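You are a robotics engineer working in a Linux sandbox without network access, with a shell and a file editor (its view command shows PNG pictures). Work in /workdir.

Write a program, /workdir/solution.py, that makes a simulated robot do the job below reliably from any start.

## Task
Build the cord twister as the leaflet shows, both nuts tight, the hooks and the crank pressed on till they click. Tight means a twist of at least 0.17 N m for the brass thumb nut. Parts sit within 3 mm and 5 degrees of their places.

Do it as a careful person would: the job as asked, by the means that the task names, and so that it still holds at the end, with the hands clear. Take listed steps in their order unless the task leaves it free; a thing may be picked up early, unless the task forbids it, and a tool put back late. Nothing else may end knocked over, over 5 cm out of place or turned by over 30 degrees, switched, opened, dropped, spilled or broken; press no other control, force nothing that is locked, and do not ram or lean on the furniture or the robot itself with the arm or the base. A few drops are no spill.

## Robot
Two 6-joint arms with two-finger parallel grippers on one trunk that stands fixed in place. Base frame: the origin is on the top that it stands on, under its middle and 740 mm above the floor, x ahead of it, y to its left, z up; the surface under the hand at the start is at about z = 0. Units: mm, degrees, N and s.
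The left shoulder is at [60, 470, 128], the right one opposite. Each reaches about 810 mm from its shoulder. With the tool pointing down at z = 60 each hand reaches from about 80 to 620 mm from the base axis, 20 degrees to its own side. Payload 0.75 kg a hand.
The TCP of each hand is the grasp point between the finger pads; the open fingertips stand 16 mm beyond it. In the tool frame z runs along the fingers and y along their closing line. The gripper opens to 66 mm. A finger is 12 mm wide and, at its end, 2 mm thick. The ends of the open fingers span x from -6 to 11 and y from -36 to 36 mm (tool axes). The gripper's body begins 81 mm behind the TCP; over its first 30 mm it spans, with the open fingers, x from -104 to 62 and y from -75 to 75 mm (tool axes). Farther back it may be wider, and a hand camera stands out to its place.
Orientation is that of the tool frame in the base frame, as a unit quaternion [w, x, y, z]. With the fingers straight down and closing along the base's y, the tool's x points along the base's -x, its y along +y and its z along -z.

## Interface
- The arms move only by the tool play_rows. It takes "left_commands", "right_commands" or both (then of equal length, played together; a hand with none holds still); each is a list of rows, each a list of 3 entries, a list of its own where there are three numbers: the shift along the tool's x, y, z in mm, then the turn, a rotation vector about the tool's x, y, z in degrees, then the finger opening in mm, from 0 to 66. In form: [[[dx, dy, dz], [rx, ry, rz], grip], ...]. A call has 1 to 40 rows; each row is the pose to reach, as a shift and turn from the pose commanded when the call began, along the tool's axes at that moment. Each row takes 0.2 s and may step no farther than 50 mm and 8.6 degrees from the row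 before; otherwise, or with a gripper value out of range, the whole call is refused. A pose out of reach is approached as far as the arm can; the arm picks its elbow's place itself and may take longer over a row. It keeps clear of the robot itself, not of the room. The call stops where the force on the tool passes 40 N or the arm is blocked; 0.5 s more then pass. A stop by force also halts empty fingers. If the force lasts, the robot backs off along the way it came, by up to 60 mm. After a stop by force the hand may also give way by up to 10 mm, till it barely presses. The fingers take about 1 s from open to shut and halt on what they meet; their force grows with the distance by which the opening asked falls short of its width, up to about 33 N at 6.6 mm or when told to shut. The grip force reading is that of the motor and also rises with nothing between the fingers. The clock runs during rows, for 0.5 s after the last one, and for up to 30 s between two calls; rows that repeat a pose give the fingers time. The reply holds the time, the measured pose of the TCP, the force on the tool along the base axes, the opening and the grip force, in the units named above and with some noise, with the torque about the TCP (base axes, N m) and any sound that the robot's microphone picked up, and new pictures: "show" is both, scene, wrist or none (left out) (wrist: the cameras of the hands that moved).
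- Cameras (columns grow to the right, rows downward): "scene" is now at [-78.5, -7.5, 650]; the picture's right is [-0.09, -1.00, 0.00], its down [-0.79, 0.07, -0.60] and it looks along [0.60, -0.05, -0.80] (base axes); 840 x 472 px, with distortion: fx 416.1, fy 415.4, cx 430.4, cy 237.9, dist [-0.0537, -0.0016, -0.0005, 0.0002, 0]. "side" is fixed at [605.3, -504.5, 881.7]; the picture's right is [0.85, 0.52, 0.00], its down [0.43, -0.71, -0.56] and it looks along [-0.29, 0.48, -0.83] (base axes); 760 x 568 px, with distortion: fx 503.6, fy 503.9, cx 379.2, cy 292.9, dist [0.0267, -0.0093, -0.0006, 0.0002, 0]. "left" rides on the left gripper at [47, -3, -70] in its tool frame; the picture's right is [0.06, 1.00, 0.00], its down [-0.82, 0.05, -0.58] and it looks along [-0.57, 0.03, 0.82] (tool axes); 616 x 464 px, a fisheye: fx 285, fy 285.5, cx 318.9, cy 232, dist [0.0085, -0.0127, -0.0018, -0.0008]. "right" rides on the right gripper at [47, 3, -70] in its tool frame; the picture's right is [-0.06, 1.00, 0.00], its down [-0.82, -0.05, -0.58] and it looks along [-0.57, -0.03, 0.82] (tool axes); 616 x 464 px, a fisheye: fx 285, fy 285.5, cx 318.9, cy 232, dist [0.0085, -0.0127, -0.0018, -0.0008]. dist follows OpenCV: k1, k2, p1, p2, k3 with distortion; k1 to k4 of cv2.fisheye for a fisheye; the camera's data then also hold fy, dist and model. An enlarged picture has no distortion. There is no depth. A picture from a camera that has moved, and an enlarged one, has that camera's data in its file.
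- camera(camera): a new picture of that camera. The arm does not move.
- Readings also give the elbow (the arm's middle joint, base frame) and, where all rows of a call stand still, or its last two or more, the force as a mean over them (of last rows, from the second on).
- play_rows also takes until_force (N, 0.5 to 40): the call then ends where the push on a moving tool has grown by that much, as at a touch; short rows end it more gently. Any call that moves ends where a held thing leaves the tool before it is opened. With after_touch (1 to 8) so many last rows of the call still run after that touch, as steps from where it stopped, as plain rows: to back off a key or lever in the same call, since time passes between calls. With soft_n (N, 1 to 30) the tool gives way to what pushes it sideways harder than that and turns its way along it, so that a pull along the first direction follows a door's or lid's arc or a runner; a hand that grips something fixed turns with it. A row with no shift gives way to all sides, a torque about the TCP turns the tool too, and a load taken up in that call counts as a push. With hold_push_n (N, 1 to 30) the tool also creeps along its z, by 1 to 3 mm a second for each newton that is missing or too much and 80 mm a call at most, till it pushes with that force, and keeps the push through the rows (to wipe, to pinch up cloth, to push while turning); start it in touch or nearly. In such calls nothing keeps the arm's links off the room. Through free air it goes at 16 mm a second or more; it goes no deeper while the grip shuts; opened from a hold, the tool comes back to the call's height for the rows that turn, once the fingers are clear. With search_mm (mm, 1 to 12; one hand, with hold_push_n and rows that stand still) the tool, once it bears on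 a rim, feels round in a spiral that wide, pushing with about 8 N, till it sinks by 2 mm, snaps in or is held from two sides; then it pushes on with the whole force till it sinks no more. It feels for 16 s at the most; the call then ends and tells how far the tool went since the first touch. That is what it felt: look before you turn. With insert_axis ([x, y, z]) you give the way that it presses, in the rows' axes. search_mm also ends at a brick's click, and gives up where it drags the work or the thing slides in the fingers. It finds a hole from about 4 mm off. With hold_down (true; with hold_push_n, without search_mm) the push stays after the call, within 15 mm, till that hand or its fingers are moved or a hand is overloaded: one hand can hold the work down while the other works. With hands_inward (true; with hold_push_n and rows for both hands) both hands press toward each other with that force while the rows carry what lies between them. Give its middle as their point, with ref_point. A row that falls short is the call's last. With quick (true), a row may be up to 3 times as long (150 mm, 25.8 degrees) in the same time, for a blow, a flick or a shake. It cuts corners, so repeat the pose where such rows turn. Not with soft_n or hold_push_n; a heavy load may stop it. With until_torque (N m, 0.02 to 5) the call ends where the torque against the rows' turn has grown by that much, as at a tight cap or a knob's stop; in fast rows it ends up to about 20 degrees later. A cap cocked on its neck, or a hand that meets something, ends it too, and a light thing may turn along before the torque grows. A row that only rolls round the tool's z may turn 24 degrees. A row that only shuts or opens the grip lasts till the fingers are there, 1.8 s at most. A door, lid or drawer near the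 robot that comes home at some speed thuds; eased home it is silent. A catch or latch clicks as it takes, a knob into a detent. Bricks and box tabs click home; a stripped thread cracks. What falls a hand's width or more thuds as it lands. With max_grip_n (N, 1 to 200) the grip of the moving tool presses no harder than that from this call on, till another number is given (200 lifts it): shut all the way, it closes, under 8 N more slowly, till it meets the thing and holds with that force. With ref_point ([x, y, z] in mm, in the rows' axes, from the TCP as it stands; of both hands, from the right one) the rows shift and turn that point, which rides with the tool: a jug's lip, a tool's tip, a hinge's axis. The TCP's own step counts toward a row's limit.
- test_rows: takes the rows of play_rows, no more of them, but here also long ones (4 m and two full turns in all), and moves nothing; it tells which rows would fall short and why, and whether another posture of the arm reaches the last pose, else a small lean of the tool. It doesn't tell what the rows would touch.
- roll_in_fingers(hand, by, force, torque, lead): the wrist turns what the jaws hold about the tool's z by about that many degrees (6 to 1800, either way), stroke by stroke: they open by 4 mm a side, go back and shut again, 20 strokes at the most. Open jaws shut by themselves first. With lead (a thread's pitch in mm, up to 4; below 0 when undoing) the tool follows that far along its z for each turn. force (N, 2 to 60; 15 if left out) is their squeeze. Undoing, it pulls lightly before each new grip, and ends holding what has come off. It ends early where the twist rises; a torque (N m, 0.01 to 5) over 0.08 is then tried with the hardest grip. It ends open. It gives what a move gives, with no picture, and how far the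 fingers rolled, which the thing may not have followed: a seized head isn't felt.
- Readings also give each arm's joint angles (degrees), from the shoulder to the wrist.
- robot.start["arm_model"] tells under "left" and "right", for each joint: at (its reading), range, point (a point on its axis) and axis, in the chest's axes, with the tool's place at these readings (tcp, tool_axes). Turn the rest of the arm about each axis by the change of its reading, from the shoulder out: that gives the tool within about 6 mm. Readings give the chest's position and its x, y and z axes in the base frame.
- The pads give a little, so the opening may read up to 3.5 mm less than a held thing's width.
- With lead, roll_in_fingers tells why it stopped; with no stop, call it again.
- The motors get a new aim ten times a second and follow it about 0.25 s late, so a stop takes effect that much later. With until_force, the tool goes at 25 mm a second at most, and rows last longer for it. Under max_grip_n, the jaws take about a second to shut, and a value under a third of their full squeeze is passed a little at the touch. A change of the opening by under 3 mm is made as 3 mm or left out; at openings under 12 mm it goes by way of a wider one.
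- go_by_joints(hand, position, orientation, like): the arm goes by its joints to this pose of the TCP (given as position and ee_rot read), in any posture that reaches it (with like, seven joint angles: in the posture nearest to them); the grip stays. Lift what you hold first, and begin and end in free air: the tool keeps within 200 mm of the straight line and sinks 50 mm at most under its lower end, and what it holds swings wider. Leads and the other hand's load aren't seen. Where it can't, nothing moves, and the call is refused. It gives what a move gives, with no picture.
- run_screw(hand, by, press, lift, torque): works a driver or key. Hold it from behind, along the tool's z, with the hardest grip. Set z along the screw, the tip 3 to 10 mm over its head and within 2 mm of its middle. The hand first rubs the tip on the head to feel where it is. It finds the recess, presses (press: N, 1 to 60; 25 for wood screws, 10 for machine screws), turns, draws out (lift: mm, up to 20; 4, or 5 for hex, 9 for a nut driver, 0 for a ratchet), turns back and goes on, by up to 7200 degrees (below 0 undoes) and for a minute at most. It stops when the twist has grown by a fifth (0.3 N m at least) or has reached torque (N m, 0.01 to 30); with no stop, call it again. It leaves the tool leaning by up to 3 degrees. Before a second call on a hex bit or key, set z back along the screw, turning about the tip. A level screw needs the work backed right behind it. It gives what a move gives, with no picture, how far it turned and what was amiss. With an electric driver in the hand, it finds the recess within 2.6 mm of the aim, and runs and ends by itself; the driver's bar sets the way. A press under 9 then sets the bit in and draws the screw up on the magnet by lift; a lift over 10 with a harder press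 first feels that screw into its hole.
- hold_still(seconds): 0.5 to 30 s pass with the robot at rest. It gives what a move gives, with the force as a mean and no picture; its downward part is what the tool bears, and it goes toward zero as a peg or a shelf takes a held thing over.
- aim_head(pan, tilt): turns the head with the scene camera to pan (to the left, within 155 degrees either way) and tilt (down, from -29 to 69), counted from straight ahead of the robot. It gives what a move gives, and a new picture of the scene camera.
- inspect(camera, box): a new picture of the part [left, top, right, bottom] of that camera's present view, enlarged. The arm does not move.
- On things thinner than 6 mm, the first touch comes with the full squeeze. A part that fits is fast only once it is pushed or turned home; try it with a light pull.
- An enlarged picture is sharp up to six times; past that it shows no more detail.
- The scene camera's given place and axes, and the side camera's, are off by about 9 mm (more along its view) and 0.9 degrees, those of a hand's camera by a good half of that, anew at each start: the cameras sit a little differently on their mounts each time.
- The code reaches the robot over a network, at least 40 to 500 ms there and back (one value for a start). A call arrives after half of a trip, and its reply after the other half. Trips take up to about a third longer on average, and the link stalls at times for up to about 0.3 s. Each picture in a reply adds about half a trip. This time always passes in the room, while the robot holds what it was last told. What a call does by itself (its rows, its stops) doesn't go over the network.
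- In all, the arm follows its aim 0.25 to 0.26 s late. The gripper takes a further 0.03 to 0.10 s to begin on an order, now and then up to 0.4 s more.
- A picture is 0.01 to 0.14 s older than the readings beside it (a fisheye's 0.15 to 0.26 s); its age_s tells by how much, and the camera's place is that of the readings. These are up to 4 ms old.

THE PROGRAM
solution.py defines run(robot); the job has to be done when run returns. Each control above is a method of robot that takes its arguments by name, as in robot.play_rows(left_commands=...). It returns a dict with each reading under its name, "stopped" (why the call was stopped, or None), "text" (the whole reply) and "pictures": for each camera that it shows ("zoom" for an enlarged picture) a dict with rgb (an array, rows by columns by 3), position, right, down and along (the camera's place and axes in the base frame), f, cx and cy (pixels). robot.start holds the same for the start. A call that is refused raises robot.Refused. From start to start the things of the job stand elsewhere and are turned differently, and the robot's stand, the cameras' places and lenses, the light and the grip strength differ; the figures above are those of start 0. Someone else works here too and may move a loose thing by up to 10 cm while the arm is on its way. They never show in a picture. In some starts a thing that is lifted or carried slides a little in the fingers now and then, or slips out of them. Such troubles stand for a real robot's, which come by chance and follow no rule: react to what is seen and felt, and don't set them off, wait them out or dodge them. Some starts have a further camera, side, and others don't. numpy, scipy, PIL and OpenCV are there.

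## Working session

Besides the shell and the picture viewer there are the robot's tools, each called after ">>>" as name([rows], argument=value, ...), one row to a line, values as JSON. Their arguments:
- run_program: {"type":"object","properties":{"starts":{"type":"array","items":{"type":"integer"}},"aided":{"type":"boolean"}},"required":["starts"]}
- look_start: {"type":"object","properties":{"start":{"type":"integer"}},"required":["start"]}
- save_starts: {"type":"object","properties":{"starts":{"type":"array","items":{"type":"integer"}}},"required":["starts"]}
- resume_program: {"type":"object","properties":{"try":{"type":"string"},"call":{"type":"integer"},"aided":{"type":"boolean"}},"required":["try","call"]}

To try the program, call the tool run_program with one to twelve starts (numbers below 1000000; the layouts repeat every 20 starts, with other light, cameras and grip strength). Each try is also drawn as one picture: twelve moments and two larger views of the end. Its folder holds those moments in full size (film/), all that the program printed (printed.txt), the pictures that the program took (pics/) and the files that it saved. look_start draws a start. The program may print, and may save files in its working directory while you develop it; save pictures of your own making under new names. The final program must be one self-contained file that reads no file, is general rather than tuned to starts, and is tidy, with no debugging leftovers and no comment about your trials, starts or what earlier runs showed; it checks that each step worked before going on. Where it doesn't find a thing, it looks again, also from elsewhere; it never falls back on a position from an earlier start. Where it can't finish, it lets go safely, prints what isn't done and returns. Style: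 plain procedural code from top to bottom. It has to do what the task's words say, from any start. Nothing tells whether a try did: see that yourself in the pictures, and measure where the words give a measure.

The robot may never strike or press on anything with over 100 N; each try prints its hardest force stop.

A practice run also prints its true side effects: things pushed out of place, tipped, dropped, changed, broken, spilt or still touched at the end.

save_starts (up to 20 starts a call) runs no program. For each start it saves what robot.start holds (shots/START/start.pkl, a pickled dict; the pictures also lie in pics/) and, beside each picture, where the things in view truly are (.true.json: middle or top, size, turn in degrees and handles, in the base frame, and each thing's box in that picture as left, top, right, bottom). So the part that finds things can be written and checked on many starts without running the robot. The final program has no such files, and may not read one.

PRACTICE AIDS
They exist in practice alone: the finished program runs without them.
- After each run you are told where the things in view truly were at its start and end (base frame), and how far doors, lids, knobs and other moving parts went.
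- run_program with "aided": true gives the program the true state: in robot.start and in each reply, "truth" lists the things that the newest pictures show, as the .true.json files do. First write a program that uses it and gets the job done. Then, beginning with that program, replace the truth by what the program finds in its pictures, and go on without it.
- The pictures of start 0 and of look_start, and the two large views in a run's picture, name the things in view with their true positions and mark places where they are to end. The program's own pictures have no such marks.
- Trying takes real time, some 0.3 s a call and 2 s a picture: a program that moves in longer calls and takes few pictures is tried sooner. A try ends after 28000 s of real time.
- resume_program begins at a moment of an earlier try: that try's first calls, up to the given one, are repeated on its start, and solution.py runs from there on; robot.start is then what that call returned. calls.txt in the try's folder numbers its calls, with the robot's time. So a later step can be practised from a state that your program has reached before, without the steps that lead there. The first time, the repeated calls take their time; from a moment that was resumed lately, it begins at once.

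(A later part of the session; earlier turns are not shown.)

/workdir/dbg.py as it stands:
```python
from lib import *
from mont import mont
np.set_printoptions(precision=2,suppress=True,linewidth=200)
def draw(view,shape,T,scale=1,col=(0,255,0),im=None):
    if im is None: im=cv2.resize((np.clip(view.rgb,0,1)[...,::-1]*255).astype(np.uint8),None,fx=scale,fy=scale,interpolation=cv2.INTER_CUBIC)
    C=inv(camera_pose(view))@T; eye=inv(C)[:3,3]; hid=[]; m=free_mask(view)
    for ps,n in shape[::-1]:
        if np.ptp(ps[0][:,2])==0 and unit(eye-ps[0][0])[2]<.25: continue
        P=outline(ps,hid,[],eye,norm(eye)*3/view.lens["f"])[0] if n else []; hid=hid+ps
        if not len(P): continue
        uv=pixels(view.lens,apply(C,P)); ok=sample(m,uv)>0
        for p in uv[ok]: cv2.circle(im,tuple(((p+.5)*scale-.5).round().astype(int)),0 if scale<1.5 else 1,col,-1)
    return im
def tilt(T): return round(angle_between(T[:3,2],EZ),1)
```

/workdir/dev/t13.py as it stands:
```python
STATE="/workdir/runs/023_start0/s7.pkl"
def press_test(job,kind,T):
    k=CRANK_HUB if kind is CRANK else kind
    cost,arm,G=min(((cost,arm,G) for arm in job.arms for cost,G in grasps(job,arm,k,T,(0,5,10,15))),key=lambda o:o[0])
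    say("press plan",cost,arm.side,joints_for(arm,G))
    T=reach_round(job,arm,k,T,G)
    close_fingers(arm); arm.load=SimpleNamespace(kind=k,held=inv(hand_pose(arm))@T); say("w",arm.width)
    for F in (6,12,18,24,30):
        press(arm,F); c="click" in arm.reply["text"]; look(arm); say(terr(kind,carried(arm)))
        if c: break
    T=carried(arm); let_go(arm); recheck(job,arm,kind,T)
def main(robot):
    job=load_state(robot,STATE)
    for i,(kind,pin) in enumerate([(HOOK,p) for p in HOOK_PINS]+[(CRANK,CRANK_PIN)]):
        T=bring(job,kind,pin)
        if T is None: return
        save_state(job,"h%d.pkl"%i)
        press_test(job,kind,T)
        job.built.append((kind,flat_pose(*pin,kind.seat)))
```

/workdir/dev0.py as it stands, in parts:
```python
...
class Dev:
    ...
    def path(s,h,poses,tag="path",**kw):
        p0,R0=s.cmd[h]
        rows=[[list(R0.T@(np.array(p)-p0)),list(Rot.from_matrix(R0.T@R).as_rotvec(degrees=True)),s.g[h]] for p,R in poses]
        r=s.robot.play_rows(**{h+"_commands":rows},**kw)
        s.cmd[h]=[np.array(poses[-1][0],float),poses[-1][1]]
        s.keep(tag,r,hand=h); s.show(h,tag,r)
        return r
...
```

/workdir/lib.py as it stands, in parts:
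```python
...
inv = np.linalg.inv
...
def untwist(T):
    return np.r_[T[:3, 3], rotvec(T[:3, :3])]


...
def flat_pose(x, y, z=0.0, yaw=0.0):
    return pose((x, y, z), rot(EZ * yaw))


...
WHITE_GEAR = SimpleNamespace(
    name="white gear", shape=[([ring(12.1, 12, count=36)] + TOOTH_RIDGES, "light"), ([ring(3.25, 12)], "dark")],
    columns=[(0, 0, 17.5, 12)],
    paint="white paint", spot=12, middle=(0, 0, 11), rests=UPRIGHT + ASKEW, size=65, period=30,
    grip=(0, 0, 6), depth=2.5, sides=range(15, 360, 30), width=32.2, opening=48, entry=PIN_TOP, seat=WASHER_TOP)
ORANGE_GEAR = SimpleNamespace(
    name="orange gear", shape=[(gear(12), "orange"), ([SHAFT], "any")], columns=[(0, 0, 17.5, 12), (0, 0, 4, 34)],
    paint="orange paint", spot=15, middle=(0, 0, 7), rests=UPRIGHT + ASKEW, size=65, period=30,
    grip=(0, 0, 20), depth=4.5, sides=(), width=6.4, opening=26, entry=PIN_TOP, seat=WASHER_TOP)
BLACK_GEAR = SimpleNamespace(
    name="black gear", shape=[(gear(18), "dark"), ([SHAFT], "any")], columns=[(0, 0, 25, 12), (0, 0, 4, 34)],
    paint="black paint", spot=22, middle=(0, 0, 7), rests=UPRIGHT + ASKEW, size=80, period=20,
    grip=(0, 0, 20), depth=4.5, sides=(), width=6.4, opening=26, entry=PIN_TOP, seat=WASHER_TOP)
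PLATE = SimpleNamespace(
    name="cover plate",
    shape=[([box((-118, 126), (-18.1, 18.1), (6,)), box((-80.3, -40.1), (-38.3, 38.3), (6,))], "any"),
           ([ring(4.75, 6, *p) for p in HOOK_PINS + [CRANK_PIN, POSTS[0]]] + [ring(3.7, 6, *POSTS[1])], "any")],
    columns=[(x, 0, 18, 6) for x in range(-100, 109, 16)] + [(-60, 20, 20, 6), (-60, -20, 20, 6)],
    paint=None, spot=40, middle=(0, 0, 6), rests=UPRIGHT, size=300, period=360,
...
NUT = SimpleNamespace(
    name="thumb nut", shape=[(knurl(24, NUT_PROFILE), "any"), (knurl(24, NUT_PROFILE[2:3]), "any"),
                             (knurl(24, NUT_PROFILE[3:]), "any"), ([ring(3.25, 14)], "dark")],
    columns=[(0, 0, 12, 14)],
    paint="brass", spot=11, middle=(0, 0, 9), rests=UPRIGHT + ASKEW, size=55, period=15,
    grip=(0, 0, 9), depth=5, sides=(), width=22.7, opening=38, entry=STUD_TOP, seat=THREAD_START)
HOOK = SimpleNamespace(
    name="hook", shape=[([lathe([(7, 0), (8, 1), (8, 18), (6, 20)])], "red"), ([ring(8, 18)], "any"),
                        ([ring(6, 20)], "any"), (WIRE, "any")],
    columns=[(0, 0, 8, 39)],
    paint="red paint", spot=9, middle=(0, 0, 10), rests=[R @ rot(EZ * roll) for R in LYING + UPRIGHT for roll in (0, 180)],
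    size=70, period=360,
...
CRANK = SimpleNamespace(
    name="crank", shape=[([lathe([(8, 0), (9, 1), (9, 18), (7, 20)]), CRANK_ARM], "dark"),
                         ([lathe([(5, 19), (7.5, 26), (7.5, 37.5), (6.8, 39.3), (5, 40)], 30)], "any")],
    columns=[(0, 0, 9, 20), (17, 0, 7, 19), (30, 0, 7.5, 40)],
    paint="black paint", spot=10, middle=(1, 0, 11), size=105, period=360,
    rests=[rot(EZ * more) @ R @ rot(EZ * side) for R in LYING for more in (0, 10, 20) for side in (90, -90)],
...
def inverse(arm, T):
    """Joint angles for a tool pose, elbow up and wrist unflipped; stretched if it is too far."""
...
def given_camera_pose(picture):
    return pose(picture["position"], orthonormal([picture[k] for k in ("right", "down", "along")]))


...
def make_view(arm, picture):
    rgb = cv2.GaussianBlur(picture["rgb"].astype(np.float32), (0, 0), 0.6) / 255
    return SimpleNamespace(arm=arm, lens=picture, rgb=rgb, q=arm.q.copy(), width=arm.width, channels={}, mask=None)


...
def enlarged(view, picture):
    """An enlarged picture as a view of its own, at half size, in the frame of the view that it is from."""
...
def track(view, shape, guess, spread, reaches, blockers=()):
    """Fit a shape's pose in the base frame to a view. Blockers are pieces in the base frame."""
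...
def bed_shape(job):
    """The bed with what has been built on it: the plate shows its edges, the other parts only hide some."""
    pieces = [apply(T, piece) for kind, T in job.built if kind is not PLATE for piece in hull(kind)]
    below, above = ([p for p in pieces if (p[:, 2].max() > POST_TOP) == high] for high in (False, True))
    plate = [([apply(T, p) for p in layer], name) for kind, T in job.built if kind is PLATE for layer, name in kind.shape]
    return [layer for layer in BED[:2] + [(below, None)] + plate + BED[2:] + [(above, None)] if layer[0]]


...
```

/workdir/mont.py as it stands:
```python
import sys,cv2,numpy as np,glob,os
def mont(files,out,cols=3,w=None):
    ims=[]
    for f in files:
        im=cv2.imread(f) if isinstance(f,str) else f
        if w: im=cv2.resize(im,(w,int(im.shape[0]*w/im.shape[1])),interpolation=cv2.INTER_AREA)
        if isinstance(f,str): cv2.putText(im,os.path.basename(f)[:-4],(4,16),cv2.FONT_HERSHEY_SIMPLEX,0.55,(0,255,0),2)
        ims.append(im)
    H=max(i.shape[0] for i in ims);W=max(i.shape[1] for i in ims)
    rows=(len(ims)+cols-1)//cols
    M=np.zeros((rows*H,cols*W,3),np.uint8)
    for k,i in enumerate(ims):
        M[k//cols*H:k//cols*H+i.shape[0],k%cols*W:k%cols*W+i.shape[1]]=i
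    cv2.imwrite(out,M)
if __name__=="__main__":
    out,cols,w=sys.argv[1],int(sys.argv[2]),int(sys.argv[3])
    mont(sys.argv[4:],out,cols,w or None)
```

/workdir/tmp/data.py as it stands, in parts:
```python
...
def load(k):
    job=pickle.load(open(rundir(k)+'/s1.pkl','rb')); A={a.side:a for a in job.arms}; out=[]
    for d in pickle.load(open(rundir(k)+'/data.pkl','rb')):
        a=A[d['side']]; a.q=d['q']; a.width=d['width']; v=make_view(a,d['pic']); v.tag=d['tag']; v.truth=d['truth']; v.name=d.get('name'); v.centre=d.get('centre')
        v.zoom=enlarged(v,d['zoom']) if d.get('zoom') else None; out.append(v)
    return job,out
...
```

```bash
cd /workdir && cut -c1-200 runs/024_start0/trace.txt
```

```text
[7 614]   fit_part hook s0.85 n131 [ 363.  -273.2   14.5] t91 h18 | err [ 0.4 -3.4  0.3] true t90 y108.0
[7 614]  find hook [ 363.  -273.2   14.5] t91 h18
[7 614]  plan_move 18.1 right yaw198 pitch-30 q[30. 34. 85.  5. 90. 10.]
[18 631]   reach_round s0.85 n152 moved [-0.   0.2  0.3] grip-in-hand [ 0.8  0.1 -2.7] F[ 0.2  0.5 -2.2]
[20 634]  pick True w14.7
[25 644]   load s0.86 n107 [ 0.8  0.2 -2.4] turn [ 0.  -4.  -0.1] [302.2  29.7  84.6] t5 h-26 | err [ 4.7 -1.7  0.8] true t1 y52.0
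[25 644]   bed s0.87 n425 [ 0.5  0.5  0.5 -0.6 -0.  -0.4] {'bed': 0.92, 'any': 0.82}
[30 655]   load s0.80 n103 [ 0.8  0.2 -2.4] turn [-6.4  0.6 -3.7] [300.8  34.5  59.1] t1 h-18 | err [ 3.9 -1.8  0.4] true t4 y52.0
[30 655]   bed s0.77 n353 [ 0.   0.2  0.7 -0.5 -0.1  0.1] {'bed': 0.93, 'any': 0.68}
[33 658]   lower True off 2.4
[34 663]   press 6 [302.1  35.7  52.5] t1 h-18 F[-2.4 -2.2  8.9] 
[41 677]   load s0.94 n119 [ 1.3  0.2 -3.3] turn [6.2 2.  3.7] [299.8  30.7  59.2] t3 h117 | err [ 3.8 -2.4  0.5] true t4 y-165.0
[41 677]   bed s0.83 n394 [-0.7  0.5  0.3 -0.2 -0.1  0.4] {'bed': 0.91, 'any': 0.79}
[48 705]   load s0.95 n121 [ 1.2  0.2 -3.2] turn [-8.8 -0.3 -4.9] [299.7  34.5  59.2] t0 h127 | err [ 3.6 -2.5  0.5] true t2 y-165.0
[48 705]   bed s0.85 n406 [ 0.1  0.1  0.  -0.1 -0.  -0. ] {'bed': 0.93, 'any': 0.82}
[52 712]   lower True off 2.5
[53 718]   press 6 [300.5  36.3  52.2] t1 h127 F[-1.7 -5.2  8.8] 
[58 725]   load s0.88 n113 [ 1.2  0.2 -3.2] turn [-1.7  0.2 -1.1] [302.   31.3  59.9] t1 h127 | err [ 3.9 -2.2  0.2] true t3 y-167.0
[58 725]   bed s0.86 n408 [-0.   0.2  0.3 -0.1 -0.1  0. ] {'bed': 0.9, 'any': 0.83}
[65 751]   load s0.94 n120 [ 1.2  0.2 -3.2] turn [ 1.4 -0.2  0.9] [301.   34.7  60.8] t1 h125 | err [ 3.7 -2.6  0.1] true t2 y-167.0
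[65 751]   bed s0.85 n392 [-0.  -0.3 -0.1 -0.1 -0.   0. ] {'bed': 0.91, 'any': 0.83}
[68 756]   lower True off 0.5
[69 763]   press 6 [300.1  35.4  42.8] t1 h125 F[-2.2 -7.3 11. ] 
[69 763]  put_on True
[75 773]  bed s0.95 n422 [ 0.3 -0.8  0.6 -1.   0.2 -0.2] {'bed': 0.98, 'any': 0.92}
[76 775]  fit_part hook s0.86 n128 [299.8  33.2  42.4] t0 h125 | err [ 3.7 -1.9  0.7] true t0 y-172.0
[76 775] bring ==== hook [-60.4  26.5  42.4] t0 h151
[76 775] STATE h0.pkl at call 76
[76 775] press plan 0.1290545661451798 left [60.7 33.3 72.3 -0.  77.1 -1.1]
[90 796] reach_round s0.72 n148 moved [ 0.4  0.8 -0. ] grip-in-hand [ 0.1 -0.6 -3. ] F[ 2.1 -1.5 -3.7]
[91 799] w 14.5
[92 807] press 6 [300.5  32.1  42.5] t1 h125 F[ 0.3 -2.3  9.8] 
[94 811] | err [ 3.3 -1.6  0.8] true t2 y-171.0
[95 820] press 12 [301.   31.1  42.2] t2 h125 F[ 0.  -0.8 14.9] 
[97 825] | err [ 3.7 -1.5  0.5] true t4 y-170.0
[98 833] press 18 [301.9  29.1  42.2] t3 h125 F[-0.9  1.9 19.8] 
[100 839] | err [ 3.5 -1.3 -0.5] true t7 y-168.0
[101 848]     >> play_rows heard: snap
[101 848] press 24 [302.9  27.1  38.9] t4 h125 F[-1.7  3.4 24.5] 
[103 852] | err [ 3.2 -1.9 -2.8] true t10 y-168.0
[104 860] press 30 [303.1  26.6  29.9] t4 h125 F[-3.5  7.2 35.4] 
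[106 864] | err [  6.3  -6.1 -10.8] true t2 y-168.0
[111 879] bed s0.88 n396 [-0.6  0.7 -0.  -0.9 -0.2  0.1] {'bed': 0.99, 'any': 0.79}
[112 881] fit_part hook s0.73 n119 [299.5  33.9  41.3] t0 h110 | err [ 4.4 -1.   0.6] true t0 y-168.0
[121 894]   fit_part hook s0.87 n131 [ 312.6 -235.1   13.9] t92 h104 | err [ 1.8 -2.4 -0.7] true t90 y-167.0
[121 894]  find hook [ 312.6 -235.1   13.9] t92 h104
[121 895]  plan_move 9.4 right yaw-76 pitch-38 q[ 61.  29.  99. -26.  82. -34.]
[130 907]   reach_round s0.76 n133 moved [-0.4 -0.1  1.2] grip-in-hand [-0.1  0.9 -2.9] F[-2.1 -3.  -1. ]
[132 910]  pick True w14.5
[137 920]   load s0.91 n115 [ 0.1  0.3 -2.6] turn [-8.3  0.  -6.5] [278.9 -11.   85.3] t1 h165 | err [ 3.6 -2.1 -0.4] true t2 y-124.0
[137 920]   bed s0.82 n275 [-2.6  2.8  0.6 -0.7 -0.3 -1. ] {'bed': 0.83, 'any': 0.81}
[144 940]   load s0.89 n111 [ 0.2  0.2 -2.8] turn [2.1 0.7 1.7] [276.4  -8.   58.3] t1 h162 | err [ 3.  -1.8  0.6] true t2 y-125.0
[144 940]   bed s0.81 n373 [-0.5 -0.4  0.6 -0.5 -0.2 -0. ] {'bed': 0.87, 'any': 0.77}
[147 946]   lower True off 1.6
[148 950]   press 6 [277.2  -6.3  53. ] t1 h162 F[-2.  -5.4  9.9] 
[153 962]   load s0.89 n111 [ 0.1  0.2 -2.6] turn [-3.6 -0.9 -2.8] [276.6 -16.4 183.7] t48 h82 | err [ 3.6 -3.2  0.6] true t50 y175.0
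[153 962]   bed s0.93 n336 [ 1.  -0.7  1.5 -0.8  0.2  0. ] {'bed': 0.89, 'any': 0.96}
[159 979]   load s0.78 n98 [-0.   0.2 -2.1] turn [1.9 2.5 1.9] [277.8  -8.1  70.6] t3 h114 | err [ 3.2 -0.5 -0.1] true t2 y-175.0
[159 979]   bed s0.65 n252 [-1.1  2.3  0.1  0.2 -0.4 -0.3] {'bed': 0.67, 'any': 0.64}
[163 988]   load s0.78 n99 [ 0.   0.1 -2.2] turn [-0.8 -0.1 -0.4] [276.5  -5.8  66.3] t2 h115 | err [ 3.1 -0.3  0.6] true t2 y-175.0
[163 988]   bed s0.59 n201 [-0.8  1.  -0.   1.  -0.3 -0.2] {'bed': 0.47, 'any': 0.65}
[168 998]   load s0.75 n95 [ 0.1  0.1 -2.3] turn [ 0.3 -1.1  0.2] [276.6  -4.3  64.2] t3 h114 | err [ 3.1 -1.2  0.5] true t3 y-175.0
[168 998]   bed s0.66 n231 [-0.2  0.8 -0.4  1.1 -0.3 -0.1] {'bed': 0.8, 'any': 0.6}
[172 1007]   lower False off 5.5
[173 1013]   press 6 [276.5  -2.3  53.6] t3 h114 F[ 0.2 -1.4  9.2] 
[178 1023]   load s0.88 n109 [ 0.2  0.3 -2.9] turn [ 0.2 -0.8 -0.7] [276.4  -7.   75.9] t0 h168 | err [ 3.6 -2.   0.2] true t1 y-121.0
[178 1023]   bed s0.86 n320 [ 1.5 -3.2  0.3 -0.3 -0.3  0.7] {'bed': 0.87, 'any': 0.86}
[184 1043]   load s0.88 n109 [ 0.1  0.2 -2.7] turn [9.4 0.2 7.4] [276.   -7.8  58.8] t1 h156 | err [ 3.6 -1.9  0.1] true t2 y-121.0
[184 1043]   bed s0.84 n366 [-0.  -0.1  0.2 -0.2 -0.2 -0. ] {'bed': 0.93, 'any': 0.79}
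[188 1050]   lower True off 2.5
[189 1056]   press 6 [275.2  -8.2  51.7] t0 h156 F[8.4 5.3 9.4] 
[194 1063]   load s0.90 n112 [ 0.1  0.3 -2.6] turn [-7.6  0.1 -5.9] [273.4 -10.   67.9] t1 h164 | err [ 3.3 -1.8  0.2] true t2 y-123.0
[194 1063]   bed s0.78 n296 [ 0.1  0.1  0.6 -0.2 -0.3  0. ] {'bed': 0.86, 'any': 0.73}
[199 1078]   load s0.87 n109 [ 0.   0.3 -2.7] turn [-0.6  0.  -0.4] [275.7  -8.3  55.9] t1 h164 | err [ 3.3 -2.4  0.2] true t2 y-123.0
[199 1078]   bed s0.89 n398 [-0.2 -0.1  0.3 -0.2 -0.2  0. ] {'bed': 0.95, 'any': 0.85}
[203 1085]   lower True off 2.4
[204 1091]   press 6 [275.8  -7.7  51.6] t0 h164 F[9.2 5.6 9.6] 
[209 1099]   load s0.88 n109 [ 0.   0.2 -2.7] turn [-0.  -0.1  0.1] [276.8  -9.5  79.5] t1 h168 | err [ 3.4 -1.7 -0.2] true t2 y-119.0
[209 1099]   bed s0.89 n319 [ 0.3  0.1  0.6 -0.2 -0.4  0.1] {'bed': 0.96, 'any': 0.82}
[216 1120]   load s0.84 n105 [ 0.1  0.2 -2.9] turn [0.2 0.1 0.1] [276.2  -7.7  60.5] t1 h168 | err [ 3.8 -2.  -0.2] true t2 y-119.0
[216 1120]   bed s0.80 n370 [-0.3 -0.1  0.3 -0.2 -0.2  0. ] {'bed': 0.94, 'any': 0.68}
[219 1126]   lower True off 1.8
[220 1132]   press 6 [275.7  -8.1  51.5] t0 h168 F[9.8 6.8 9.7] 
[221 1134]  put_on False
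[227 1141]  bed s0.86 n441 [ 0.7 -0.1  0.4 -0.3 -0.  -0.1] {'bed': 0.97, 'any': 0.74}
[228 1142]  fit_part hook s0.93 n124 [275.8  -9.5  43.1] t0 h169 | err [ 3.9 -1.7  1.4] true t0 y-101.0
[228 1142] bring ==== hook [-60.2 -26.5  43.1] t0 h-164
[228 1142] STATE h1.pkl at call 228
[228 1143] press plan 0.1286726714529615 left [65.2 39.3 61.5 -0.  81.9  4.1]
[243 1168] reach_round s0.79 n160 moved [ 0.3  0.8 -0.4] grip-in-hand [-0.3  0.4 -3.3] F[-1.8  5.5 -3.5]
[244 1169] w 14.7
[245 1177] press 6 [276.7 -10.2  42.3] t1 h169 F[ 1.9 -5.1  9.6] 
[247 1180] | err [ 3.5 -0.9  0.6] true t0 y-100.0
[248 1188] press 12 [277.2 -11.2  42.4] t2 h169 F[ 0.6 -1.3 14.8] 
[250 1193] | err [ 3.9 -0.7  0.7] true t3 y-100.0
[251 1200] press 18 [277.8 -12.6  42.2] t3 h169 F[-1.1  2.4 19.1] 
[253 1204] | err [3.4 0.2 0.4] true t5 y-99.0
[254 1210]     >> play_rows heard: snap
[254 1210] press 24 [279.5 -15.3  36.9] t4 h169 F[ 0.   1.3 24.7] 
[256 1214] | err [ 3.9 -1.  -4.9] true t9 y-99.0
[257 1220] press 30 [279.5 -15.8  29.9] t5 h169 F[-3.4  7.2 31.3] 
[259 1224] | err [  5.9  -4.3 -10.8] true t3 y-97.0
[264 1235] bed s0.85 n297 [-0.6  0.1  0.6 -1.2 -0.1  0. ] {'bed': 0.9, 'any': 0.78}
[265 1236] fit_part hook s0.78 n127 [275.9  -9.2  41.5] t0 h167 | err [ 3.9 -1.2  0.8] true t0 y-97.0
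[274 1250]   fit_part hook s0.96 n135 [ 405.2 -182.7   14.5] t90 h-56 | err [ 1.1 -2.6  0.5] true t90 y34.0
[274 1250]  find hook [ 405.2 -182.7   14.5] t90 h-56
[274 1250]  plan_move 10.0 right yaw124 pitch-30 q[25. 30. 93. 32. 66. 64.]
[284 1266]   reach_round s0.86 n147 moved [ 0.2 -0.  -0. ] grip-in-hand [-0.1  0.1 -3.3] F[-2.9 -0.7 -1.9]
[286 1269]  pick True w15.0
[291 1282]   load s0.79 n100 [-0.1  0.2 -3.7] turn [-2.2 -0.7 -0.4] [331.3  -6.6  87. ] t0 h111 | err [ 3.3 -2.5  0.3] true t1 y-170.0
[291 1282]   bed s0.89 n296 [-0.3 -0.1  0.6 -0.6 -0.3 -0.1] {'bed': 0.94, 'any': 0.85}
[298 1298]   load s0.82 n102 [-0.6  0.2 -2.8] turn [ 3.1 -3.8  2.7] [327.4  -3.1  63.2] t3 h106 | err [ 3.2 -2.8  0.5] true t2 y-170.0
[298 1298]   bed s0.77 n222 [ 1.9 -0.4  0.2  0.1 -0.2  0.1] {'bed': 0.86, 'steel': 0.0}
[303 1308]   load s0.80 n103 [-0.5  0.3 -3.1] turn [-3.   0.9 -2.4] [329.8  -6.9  59.3] t2 h110 | err [ 3.3 -3.   0.6] true t6 y-170.0
[303 1308]   bed s0.78 n233 [ 1.1 -0.   0.2  0.1 -0.3  0. ] {'bed': 0.85, 'steel': 0.0}
[308 1318]   load s0.80 n97 [-0.4  0.2 -3.6] turn [ 4.1 -0.7  2.9] [331.3  -6.9  65.6] t1 h106 | err [ 4.2 -2.3  0.9] true t5 y-170.0
[308 1319]   bed s0.74 n217 [-0.1  0.3  0.3  0.  -0.2 -0. ] {'bed': 0.83, 'steel': 0.0}
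[312 1328]   lower False off 4.4
[313 1333]   press 6 [331.2  -6.4  54. ] t2 h105 F[6.8 2.8 9.5] 
[318 1340]   load s0.82 n103 [-0.   0.2 -3.9] turn [-3.4  3.8 -3. ] [330.6 -10.8  76.8] t5 h113 | err [ 4.2 -3.   0. ] true t6 y-167.0
[318 1340]   bed s0.90 n345 [-2.9 -0.2  0.5 -0.6 -0.3  0. ] {'bed': 0.94, 'any': 0.86}
[325 1361]   load s0.81 n97 [-0.2  0.3 -3.3] turn [3.6 2.1 0.7] [329.2  -4.9  61.5] t4 h109 | err [ 3.  -2.7 -0.2] true t2 y-168.0
[325 1361]   bed s0.77 n226 [ 1.2 -0.3  0.1  0.1 -0.2 -0. ] {'bed': 0.86, 'steel': 0.0}
[330 1371]   load s0.75 n91 [-0.   0.3 -3.5] turn [2.7 0.6 1.1] [330.6  -5.8  65.5] t2 h106 | err [ 2.9 -2.2 -0.2] true t1 y-168.0
[330 1371]   bed s0.77 n219 [ 1.1  0.5  0.3  0.1 -0.2 -0. ] {'bed': 0.86, 'steel': 0.0}
[333 1376]   lower True off 1.3
[334 1383]   press 6 [329.4  -5.5  42.5] t1 h106 F[-3.4 -6.6 10.5] 
[334 1383]  put_on True
[340 1392]  bed s0.90 n487 [-1.6 -0.6  0.2 -0.6 -0.   0. ] {'bed': 0.91, 'any': 0.89}
[341 1393]  fit_part hook s0.86 n138 [328.5  -6.6  42.3] t0 h94 | err [ 3.5 -2.7  0.6] true t0 y-170.0
[341 1393] bring ==== hook [-14.3   0.4  42.3] t0 h120
[341 1393] STATE h2.pkl at call 341
[341 1393] press plan 0.03352593933563635 left [60.1 44.8 51.6 -0.  86.3  0. ]
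[354 1414] reach_round s0.78 n162 moved [0.4 0.6 0.5] grip-in-hand [-0.4  0.4 -2.4] F[-0.4  0.5 -1. ]
[355 1416] w 14.5
[356 1423] press 6 [329.7  -7.1  42.2] t1 h95 F[ 4.6 -6.6 10. ] 
[358 1427] | err [ 4.6 -1.7  0.5] true t0 y-169.0
[359 1435] press 12 [330.1  -8.3  42. ] t2 h95 F[ 1.2 -1.6 14.2] 
[361 1440] | err [ 4.  -0.9  0.3] true t3 y-168.0
[362 1448]     >> play_rows heard: snap
[362 1448] press 18 [330.8  -9.6  41. ] t3 h95 F[-0.1  0.1 20.7] 
[364 1451] | err [ 3.5 -0.9 -0.8] true t6 y-167.0
[365 1459] press 24 [332.6 -12.2  37.4] t4 h94 F[ 0.   1.  25.2] 
[367 1463] | err [ 4.  -2.1 -4.5] true t8 y-166.0
[368 1471] press 30 [333.  -12.8  28.3] t5 h94 F[-1.4  1.3 33.3] 
[370 1475] | err [  6.4  -5.5 -12.4] true t3 y-167.0
[375 1486] bed s0.96 n383 [-0.4  0.7  0.  -1.3 -0.   0. ] {'bed': 1.0, 'any': 0.91}
[376 1488] fit_part hook s0.79 n131 [328.7  -6.3  41.6] t0 h100 | err [ 3.8 -2.4  0.9] true t0 y-166.0
[385 1505]   fit_part crank s0.70 n114 [ 209.9 -263.3   14.7] t88 h1 | err [ 0.8 -1.   0.6] true t89 y91.0
[385 1505]  find crank [ 209.9 -263.3   14.7] t88 h1
[385 1505]  plan_move 8.7 right yaw181 pitch-38 q[ 38.  23. 109.  21.  80.  26.]
[394 1520]   reach_round s0.95 n127 moved [ 0.1  0.3 -0.4] grip-in-hand [-0.4 -0.6 -2.6] F[5.8 2.8 0.8]
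[396 1523]  pick True w13.1
[401 1531]   load s1.00 n67 [-1.  -0.   0.1] turn [-1.4  6.6 -2.2] [390.9 -36.   86.6] t7 h66 | err [ 5.8 -5.   0.3] true t3 y66.0
[401 1531]   bed s0.17 n43 [ 0.2  4.8 -0.3 -0.1  0.   0.8] {'bed': 0.19, 'any': 0.13}
[411 1547]   seek_bed True
[416 1555]   load s0.98 n64 [-0.8 -0.1 -0.1] turn [ 0.2 -0.4  0.5] [381.3 -19.5  85.9] t0 h-136 | err [ 1.3 -1.3  0.9] true t4 y-135.0
[416 1556]   bed s0.99 n267 [ 2.3 -0.8  1.2 -0.5 -0.3  0.1] {'bed': 1.0, 'any': 0.97}
[422 1570]   load s1.00 n66 [-0.6 -0.2 -1. ] turn [-1.  -0.6  0. ] [384.3 -20.2  67.1] t0 h-135 | err [ 2.3 -2.2  1. ] true t3 y-135.0
[422 1570]   bed s0.98 n260 [ 1.1 -0.2  0.9 -0.6 -0.3 -0. ] {'bed': 1.0, 'any': 0.96}
[426 1578]   lower True off 2.8
[427 1583]   press 6 [385.  -18.7  52.6] t1 h-134 F[ 1.8 -0.8  8.2] 
[432 1590]   load s0.98 n63 [-0.5 -0.2 -1.7] turn [-0.1 -0.9 -0.3] [383.6 -21.6  66.8] t1 h-135 | err [ 2.1 -1.4  1.1] true t3 y-135.0
[432 1590]   bed s0.98 n257 [-0.3  0.1  0.7 -0.4 -0.3 -0. ] {'bed': 1.0, 'any': 0.94}
[439 1616]   load s0.91 n59 [-0.3 -0.2 -2.2] turn [-0.3 -1.4 -0.1] [384.3 -20.6  62.6] t1 h-135 | err [ 2.5 -2.   0.4] true t2 y-135.0
[439 1616]   bed s0.98 n256 [ 0.5 -0.1  0.8 -0.4 -0.3  0. ] {'bed': 1.0, 'any': 0.96}
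[443 1624]   lower True off 2.8
[444 1630]   press 6 [385.2 -18.1  52.4] t2 h-135 F[5.8 2.3 8.3] 
[451 1644]   load s0.98 n65 [-0.5 -0.3 -1.6] turn [-0.7  2.8 -1.6] [382.4 -24.   76.9] t3 h76 | err [ 4.7 -4.   0.4] true t3 y74.0
[451 1645]   bed s0.97 n293 [-3.4  0.2  0.5 -0.6  0.2 -0.2] {'bed': 0.97, 'any': 0.96}
[459 1668]   load s0.98 n64 [-1.3 -0.4 -0.4] turn [1.8 0.2 1.2] [381.5 -18.3  64.1] t1 h74 | err [ 5.5 -4.2  1.3] true t3 y75.0
[459 1668]   bed s0.99 n351 [-0.7  0.1  0.5 -0.2  0.1 -0.1] {'bed': 1.0, 'any': 0.98}
[462 1674]   lower True off 1.1
[463 1680]   press 6 [382.3 -18.5  49.9] t0 h75 F[-1.8  0.4  8.4] 
[470 1696]   load s0.99 n67 [-0.7 -0.5 -1.5] turn [-1.6  0.6 -1.3] [380.5 -19.2  75.4] t1 h-133 | err [ 2.7 -1.5  0.3] true t4 y-135.0
[470 1696]   bed s0.97 n267 [ 1.7 -0.1  0.2  0.2 -0.2  0.1] {'bed': 1.0, 'any': 0.93}
[476 1719]   load s0.94 n64 [-0.1 -0.4 -3.7] turn [-1.5 -2.  -0.2] [382.5 -21.1  63.3] t2 h-132 | err [ 3.5 -2.1  1.1] true t4 y-135.0
[476 1719]   bed s0.97 n255 [ 0.3 -0.1  0.5  0.3 -0.1  0.1] {'bed': 1.0, 'any': 0.92}
[482 1729]   load s0.97 n66 [-0.2 -0.4 -3.1] turn [0.2 0.5 0. ] [382.6 -19.9  66.4] t2 h-132 | err [ 2.7 -1.6  0.9] true t4 y-135.0
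[482 1729]   bed s0.95 n253 [ 0.2  0.1  0.5  0.3 -0.1 -0. ] {'bed': 1.0, 'any': 0.89}
[487 1737]   load s0.93 n63 [-0.3 -0.4 -2.8] turn [0.2 0.1 0.2] [383.5 -20.1  66.6] t2 h-132 | err [ 2.5 -1.8  1.1] true t4 y-135.0
[487 1737]   bed s0.95 n254 [ 0.3 -0.2  0.2  0.3 -0.1  0. ] {'bed': 1.0, 'any': 0.89}
[491 1744]   lower True off 3.2
[492 1750]   press 6 [383.2 -19.7  52.4] t2 h-132 F[5.7 1.8 9.5] 
[493 1753]  put_on False
[496 1762]  press 2 [ 210.9 -261.8   25. ] t87 h0 F[1.4 1.5 3. ] 
[502 1771]  fit_part crank s0.70 n103 [ 213.8 -264.1   19.9] t89 h5 | err [-0.4 -2.6  4.8] true t89 y95.0
[502 1771]  plan_move 8.7 right yaw185 pitch-38 q[ 39.  24. 107.  20.  82.  25.]
[513 1784]   reach_round s0.91 n117 moved [ 1.6  1.1 -2.7] grip-in-hand [-0.9 -0.7 -0.3] F[4.7 3.3 3.3]
[515 1788]  pick True w13.1
[520 1795]   load s1.00 n65 [-1.5 -0.   2.9] turn [1.9 1.6 3.1] [383.4 -22.1  84.2] t2 h71 | err [ 5.5 -4.4  0.3] true t4 y76.0
[520 1795]   bed s0.99 n264 [-1.6 -0.   0.3  0.2  0.1 -0.2] {'bed': 1.0, 'any': 0.97}
[525 1805]   load s0.99 n91 [-1.5 -0.2  2.9] turn [0.5 1.  0.1] [380.4 -20.6  59.6] t1 h71 | err [ 5.4 -3.7  0.7] true t2 y75.0
[525 1805]   bed s0.98 n299 [-0.2  0.1  0.4  0.2  0.1 -0.1] {'bed': 1.0, 'any': 0.96}
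[530 1813]   load s1.00 n66 [-2.4 -0.4  4.8] turn [ 0.1  3.5 -0. ] [381.5 -19.7  64. ] t3 h71 | err [ 7.1 -4.1  0.1] true t2 y75.0
[530 1813]   bed s0.99 n308 [ 0.2  0.1  0.5  0.2  0.  -0. ] {'bed': 1.0, 'any': 0.98}
[535 1821]   load s0.98 n64 [-2.4 -0.4  4.3] turn [ 0.  -0.3  0. ] [381.2 -19.5  66.1] t1 h70 | err [ 6.7 -4.7  0.4] true t3 y75.0
[535 1821]   bed s0.99 n342 [-0.7 -0.2  0.5  0.1  0.1  0.1] {'bed': 1.0, 'any': 0.99}
[537 1824]   lower False off 4.3
[538 1828]   press 6 [382.5 -16.6  51.4] t1 h71 F[-1.5  0.2  8.2] 
[545 1840]   load s0.99 n68 [-1.4 -0.4  1.7] turn [-3.2  2.1 -3.1] [382.  -22.7  76.9] t2 h-131 | err [ 2.1 -2.   0.6] true t3 y-132.0
[545 1840]   bed s0.96 n256 [ 1.7  0.2  0.4  0.3 -0.2  0.2] {'bed': 1.0, 'any': 0.91}
[552 1865]   load s1.00 n66 [-1.1 -0.5  1.2] turn [-0.2 -2.  -0. ] [382.7 -19.2  64.8] t2 h-131 | err [ 1.7 -1.6  0.4] true t5 y-133.0
[552 1865]   bed s0.96 n259 [ 0.4 -0.2  0.3  0.  -0.2  0.1] {'bed': 1.0, 'any': 0.9}
[559 1878]   load s1.00 n66 [-1.2 -0.6  1.3] turn [ 1.2 -2.1  1.1] [383.5 -19.8  67.3] t2 h-132 | err [ 2.2 -1.8  0. ] true t3 y-132.0
[559 1878]   bed s0.97 n253 [ 0.4  0.4  0.5  0.  -0.2 -0.1] {'bed': 1.0, 'any': 0.91}
[563 1886]   lower True off 2.9
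[564 1892]   press 6 [382.7 -18.9  52.7] t3 h-132 F[4.1 0.9 8.9] 
[569 1899]   load s0.95 n63 [-1.1 -0.6  0.8] turn [-0.7  0.5 -0.6] [383.8 -22.6  66.7] t2 h-135 | err [ 3.  -1.8  0.1] true t1 y-136.0
[569 1899]   bed s0.96 n248 [ 0.4 -0.4  0.3  0.1 -0.1  0.1] {'bed': 1.0, 'any': 0.9}
[576 1923]   load s0.89 n58 [-1.  -0.5  0.5] turn [-0.5  0.6 -0.3] [384.  -20.7  61.2] t1 h-134 | err [ 2.7 -1.7  0.9] true t2 y-136.0
[576 1923]   bed s0.97 n251 [-0.1  0.1  0.5  0.1 -0.1 -0. ] {'bed': 1.0, 'any': 0.91}
[580 1931]   lower True off 2.9
[581 1937]   press 6 [384.7 -19.5  52.5] t1 h-134 F[7.6 3.6 9. ] 
[586 1945]   load s0.99 n66 [-0.7 -0.5 -0. ] turn [-1.1  0.7 -1. ] [381.4 -24.4  68.4] t2 h-134 | err [ 2.8 -1.8  0.8] true t1 y-137.0
[586 1945]   bed s0.97 n252 [-0.1  0.   0.7  0.  -0.2 -0.1] {'bed': 1.0, 'any': 0.92}
[592 1960]   load s0.91 n60 [-0.8 -0.5  0.1] turn [ 0.3 -0.1  0.3] [383.5 -20.4  61.9] t1 h-134 | err [ 2.5 -1.7  0.6] true t3 y-137.0
[592 1960]   bed s0.95 n250 [ 0.4 -0.   0.4  0.  -0.1  0.1] {'bed': 1.0, 'any': 0.87}
[596 1969]   lower True off 3.2
[597 1975]   press 6 [385.1 -18.8  52.9] t1 h-133 F[3.  0.9 9.4] 
[602 1981]   load s0.94 n62 [-0.8 -0.5  0.1] turn [ 0.1  0.1 -0. ] [383.3 -23.3  65.1] t2 h-136 | err [ 2.5 -1.6  0.5] true t2 y-139.0
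[602 1981]   bed s0.96 n249 [-0.2  0.   0.6  0.  -0.2  0. ] {'bed': 1.0, 'any': 0.9}
[610 2009]   load s0.97 n63 [-0.5 -0.5 -0.2] turn [ 0.2 -1.7  0.2] [383.9 -20.3  60.1] t2 h-136 | err [ 2.9 -1.7  0.8] true t3 y-139.0
[610 2009]   bed s0.98 n252 [-0.2 -0.   0.6  0.  -0.1 -0. ] {'bed': 1.0, 'any': 0.95}
[614 2017]   lower True off 2.8
[615 2024]   press 6 [384.1 -18.5  53.1] t3 h-136 F[6.8 2.3 9.6] 
[616 2027]  put_on False
[619 2038]  press 2 [ 212.9 -262.2   29.8] t88 h4 F[1.5 0.9 3. ] 
[625 2047]  fit_part crank s0.73 n106 [ 215.7 -266.7   18.7] t92 h8 | err [ 0.6 -2.2  3.4] true t89 y98.0
[625 2047]  plan_move 9.1 right yaw188 pitch-38 q[ 40.  25. 106.  18.  83.  23.]
[636 2064]   reach_round s0.91 n118 moved [ 1.1  0.8 -1.9] grip-in-hand [-1.5 -0.2 -0.7] F[3.9 3.  3. ]
[638 2068]  pick True w13.1
[643 2077]   load s0.99 n66 [-2.6 -0.1  3. ] turn [-0.2  4.4  2.2] [382.4 -21.6  83.3] t5 h73 | err [ 5.8 -4.3  0.7] true t3 y75.0
[643 2077]   bed s0.96 n280 [-2.1 -0.3  0.5 -0.   0.2 -0.3] {'bed': 1.0, 'any': 0.92}
[649 2089]   load s0.98 n89 [-2.3 -0.3  2.2] turn [ 1.7 -3.5  1.1] [381.4 -20.4  59.4] t4 h72 | err [ 5.5 -4.   0.6] true t5 y75.0
[649 2090]   bed s0.98 n352 [-1.2 -0.1  0.3 -0.1 -0.   0.1] {'bed': 1.0, 'any': 0.94}
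[656 2106]   load s1.00 n65 [-2.9 -0.6  3.1] turn [ 1.1 -0.   1. ] [380.2 -19.4  61.9] t1 h70 | err [ 5.8 -4.5  0.1] true t1 y75.0
[656 2106]   bed s0.99 n324 [ 0.2  0.3  0.5 -0.1  0.  -0.1] {'bed': 1.0, 'any': 0.97}
[659 2113]   lower True off 1.7
[660 2121]   press 6 [383.1 -19.1  40.9] t1 h70 F[0.2 2.2 6.7] 
[660 2121]  put_on True
[666 2134]  bed s0.87 n363 [ 0.4 -0.4  0.2 -0.   0.   0.3] {'bed': 0.99, 'any': 0.79}
[667 2135]  fit_part crank s0.99 n135 [380.7 -20.4  41.2] t1 h69 | err [ 3.9 -2.9 -0.2] true t0 y69.0
[667 2135] bring ==== crank [54.1  0.2 41.2] t1 h99
[667 2135] STATE h3.pkl at call 667
[667 2135] press plan 0.30208875721359413 right [ 55.4  46.2  49.3  -0.6  84.3 -14.6]
[677 2151] reach_round s0.95 n136 moved [0.1 0.4 0.5] grip-in-hand [-0.9 -0.6 -2.4] F[-2.9 -4.8 -4.3]
[678 2154] w 16.8
[679 2162] press 6 [381.8 -18.2  41.6] t0 h69 F[5.9 9.2 9. ] 
[681 2167] | err [ 3.8 -3.2  0.6] true t2 y68.0
[682 2175] press 12 [382.7 -17.1  41.6] t1 h69 F[ 3.6  6.  15.8] 
[684 2179] | err [ 3.4 -3.2  1.9] true t4 y68.0
[685 2187] press 18 [383.6 -14.9  41.4] t2 h69 F[-0.3  0.4 20.7] 
[687 2192] | err [ 3.2 -3.3  1.8] true t7 y68.0
[688 2201]     >> play_rows heard: snap
[688 2201] press 24 [384.3 -12.7  35.8] t3 h69 F[-3.2 -2.6 23.2] 
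[690 2205] | err [ 4.7 -1.3 -2.8] true t7 y68.0
[691 2215] press 30 [384.9 -11.4  30.5] t3 h69 F[-0.6 -0.4 32.1] 
[693 2220] | err [ 5.1  1.7 -7.7] true t5 y69.0
[694 2225]    >> play_rows right hand out of reach, approached as far as the arm can: row 1 (row 1: the arm can't take that pose from this posture; short by 0.0 mm and 3.0 degrees)
[698 2235] bed s0.92 n367 [ 0.3 -0.2  0.5  1.1  0.1  0.1] {'bed': 0.94, 'any': 0.9}
[699 2236] fit_part crank s0.99 n140 [380.5 -19.8  39.9] t1 h68 | err [ 4.  -2.6 -0.3] true t0 y68.0
```

```bash
cd /workdir
cat > tmp/run.py <<'E'
from dbg import *
import pickle,json,glob,os
def state(path):
    job=pickle.load(open(path,'rb')); K={k.name:k for k in (WHITE_GEAR,ORANGE_GEAR,BLACK_GEAR,PLATE,NUT,HOOK,CRANK)}
    job.built=[(K[k.name],T) for k,T in job.built]; return job
def pic(job,run,n,width=66):
    f=[f for f in glob.glob(f'runs/{run}/pics/{n:03d}_*.png')][0]; side=os.path.basename(f)[:-4].split('_')[1]
    p=json.load(open(f[:-4]+'.json')); p['rgb']=cv2.imread(f)[...,::-1]
    if side=='zoom': return enlarged(pic(job,run,n-1,width),p)
    a={a.side:a for a in job.arms}[side]; a.q=inverse(a,given_camera_pose(p)@inv(a.given_mount)); a.width=width
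    return make_view(a,p)
E
cat > tmp/a.py <<'E'
from tmp.run import *
job=state('runs/024_start0/h0.pkl'); job.bed=flat_pose(342.6,-16.6,0,-25.5); ims=[]
for n in (24,29,136,143,297,324):
    v=pic(job,'024_start0',416+n,14.5)
    f=track(v,bed_shape(job),job.bed,(2,2,1,.3,.3,1),(6,4,3,2)); print(n,untwist(inv(job.bed)@f.pose),f.support)
    im=draw(v,bed_shape(job),job.bed,2); ims.append(im[100:800,200:1100])
mont(ims,'tmp/m.png',3)
E
./py tmp/a.py; ls runs/024_start0/pics | grep png | tr '\n' ' ' | cut -c1-2000 | grep -o "7[89][0-9]_[a-z]*\|8[01][0-9]_[a-z]*" | tr '\n' ' '
```

```text
780_zoom 784_right 785_zoom 794_right 795_zoom 802_right 803_zoom 807_right 808_zoom 818_right 819_zoom Traceback (most recent call last):
  File "/workdir/tmp/a.py", line 4, in <module>
    v=pic(job,'024_start0',416+n,14.5)
  File "/workdir/tmp/run.py", line 7, in pic
    f=[f for f in glob.glob(f'runs/{run}/pics/{n:03d}_*.png')][0]; side=os.path.basename(f)[:-4].split('_')[1]
      ~~~~~~~~~~~~~~~~~~~~~~~~~~~~~~~~~~~~~~~~~~~~~~~~~~~~~~~~^^^
IndexError: list index out of range
```

View /workdir/tmp/m.png

```text
The path /workdir/tmp/m.png does not exist. Please provide a valid path.
```

```bash
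cd /workdir && ls runs/024_start0/pics | grep png | head -30 | tr '\n' ' '; sed -n '416,445p' runs/024_start0/calls.txt | cut -c1-120
```

```text
1001_right.png 1002_zoom.png 1006_right.png 1007_zoom.png 1011_right.png 1012_zoom.png 1017_right.png 1018_zoom.png 1027_right.png 1028_zoom.png 1034_right.png 1035_zoom.png 1041_right.png 1042_zoom.png 1051_right.png 1052_zoom.png 1058_right.png 1059_zoom.png 1069_right.png 1070_zoom.png 1075_right.png 1076_zoom.png 1085_right.png 1086_zoom.png 1093_right.png 1094_zoom.png 1108_right.png 1109_zoom.png 1113_right.png 1114_zoom.png 416 771.5 s camera
417 774.5 s play_rows
418 775.7 s hold_still
419 775.9 s camera
420 778.7 s play_rows
421 779.8 s hold_still
422 780.0 s camera
423 780.3 s inspect
424 783.4 s play_rows
425 786.1 s play_rows
426 787.3 s hold_still
427 787.5 s camera
428 787.8 s inspect
429 793.6 s play_rows
430 798.7 s play_rows
431 801.4 s play_rows
432 804.7 s play_rows
433 805.8 s play_rows
434 806.7 s play_rows
435 808.0 s play_rows
436 809.7 s play_rows
437 813.7 s play_rows
438 815.8 s play_rows
439 817.0 s hold_still
440 817.2 s camera
441 817.5 s inspect
442 823.8 s play_rows
443 826.6 s play_rows
444 827.7 s hold_still
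445 827.9 s camera
```

```bash
cd /workdir && ls runs/024_start0/pics | grep png | sort -n | head -12 | tr '\n' ' '; ls runs/023_start0/pics | grep png | sort -n | tail -3| tr '\n' ' '; grep -n "camera\|inspect" runs/024_start0/calls.txt | awk -F: '$1>416' | head -12 | tr '\n' ' '
```

```text
466_right.png 469_right.png 473_right.png 474_zoom.png 478_right.png 479_zoom.png 491_right.png 492_zoom.png 497_right.png 498_zoom.png 508_right.png 509_zoom.png 452_right.png 456_right.png 465_right.png 419:419 775.9 s camera 422:422 780.0 s camera 423:423 780.3 s inspect 427:427 787.5 s camera 428:428 787.8 s inspect 440:440 817.2 s camera 441:441 817.5 s inspect 445:445 827.9 s camera 446:446 828.2 s inspect 456:456 847.9 s camera 457:457 848.1 s inspect 463:463 868.6 s camera 
```

```bash
cd /workdir && cat > tmp/run.py <<'E'
from dbg import *
import pickle,json,glob,os
def state(path):
    job=pickle.load(open(path,'rb')); K={k.name:k for k in (WHITE_GEAR,ORANGE_GEAR,BLACK_GEAR,PLATE,NUT,HOOK,CRANK)}
    job.built=[(K[k.name],T) for k,T in job.built]; return job
def files(run):
    fs=sorted((f for f in glob.glob(f'runs/{run}/pics/*.png') if int(os.path.basename(f).split('_')[0])>0),key=lambda f:int(os.path.basename(f).split('_')[0]))
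    calls=[int(l.split()[0]) for l in open(f'runs/{run}/calls.txt') if l.split()[-1] in('camera','inspect')]
    return dict(zip(calls[::-1],fs[::-1]))
def pic(job,run,n,width=66):
    F=files(run); n=max(k for k in F if k<=n); f=F[n]; side=os.path.basename(f)[:-4].split('_')[1]
    p=json.load(open(f[:-4]+'.json')); p['rgb']=cv2.imread(f)[...,::-1]
    if side=='zoom': return enlarged(pic(job,run,n-1,width),p)
    a={a.side:a for a in job.arms}[side]; a.q=inverse(a,given_camera_pose(p)@inv(a.given_mount)); a.width=width
    return make_view(a,p)
E
./py tmp/a.py
```

```text
24 [ 0.84 -0.18  0.5  -0.76 -0.07 -0.46] 0.8706365503080082
29 [ 0.75 -0.09  0.72 -0.56 -0.07 -0.4 ] 0.7697095435684648
136 [-3.4   3.16  0.75 -0.73 -0.24 -0.95] 0.7512953367875648
143 [-3.53  2.6   0.49 -0.21  0.09 -1.39] 0.6638830897703549
297 [-0.03  2.73  0.33  0.02 -0.02 -1.07] 0.6840490797546013
324 [-0.33  2.59  0.36  0.01 -0.02 -1.07] 0.70625
```

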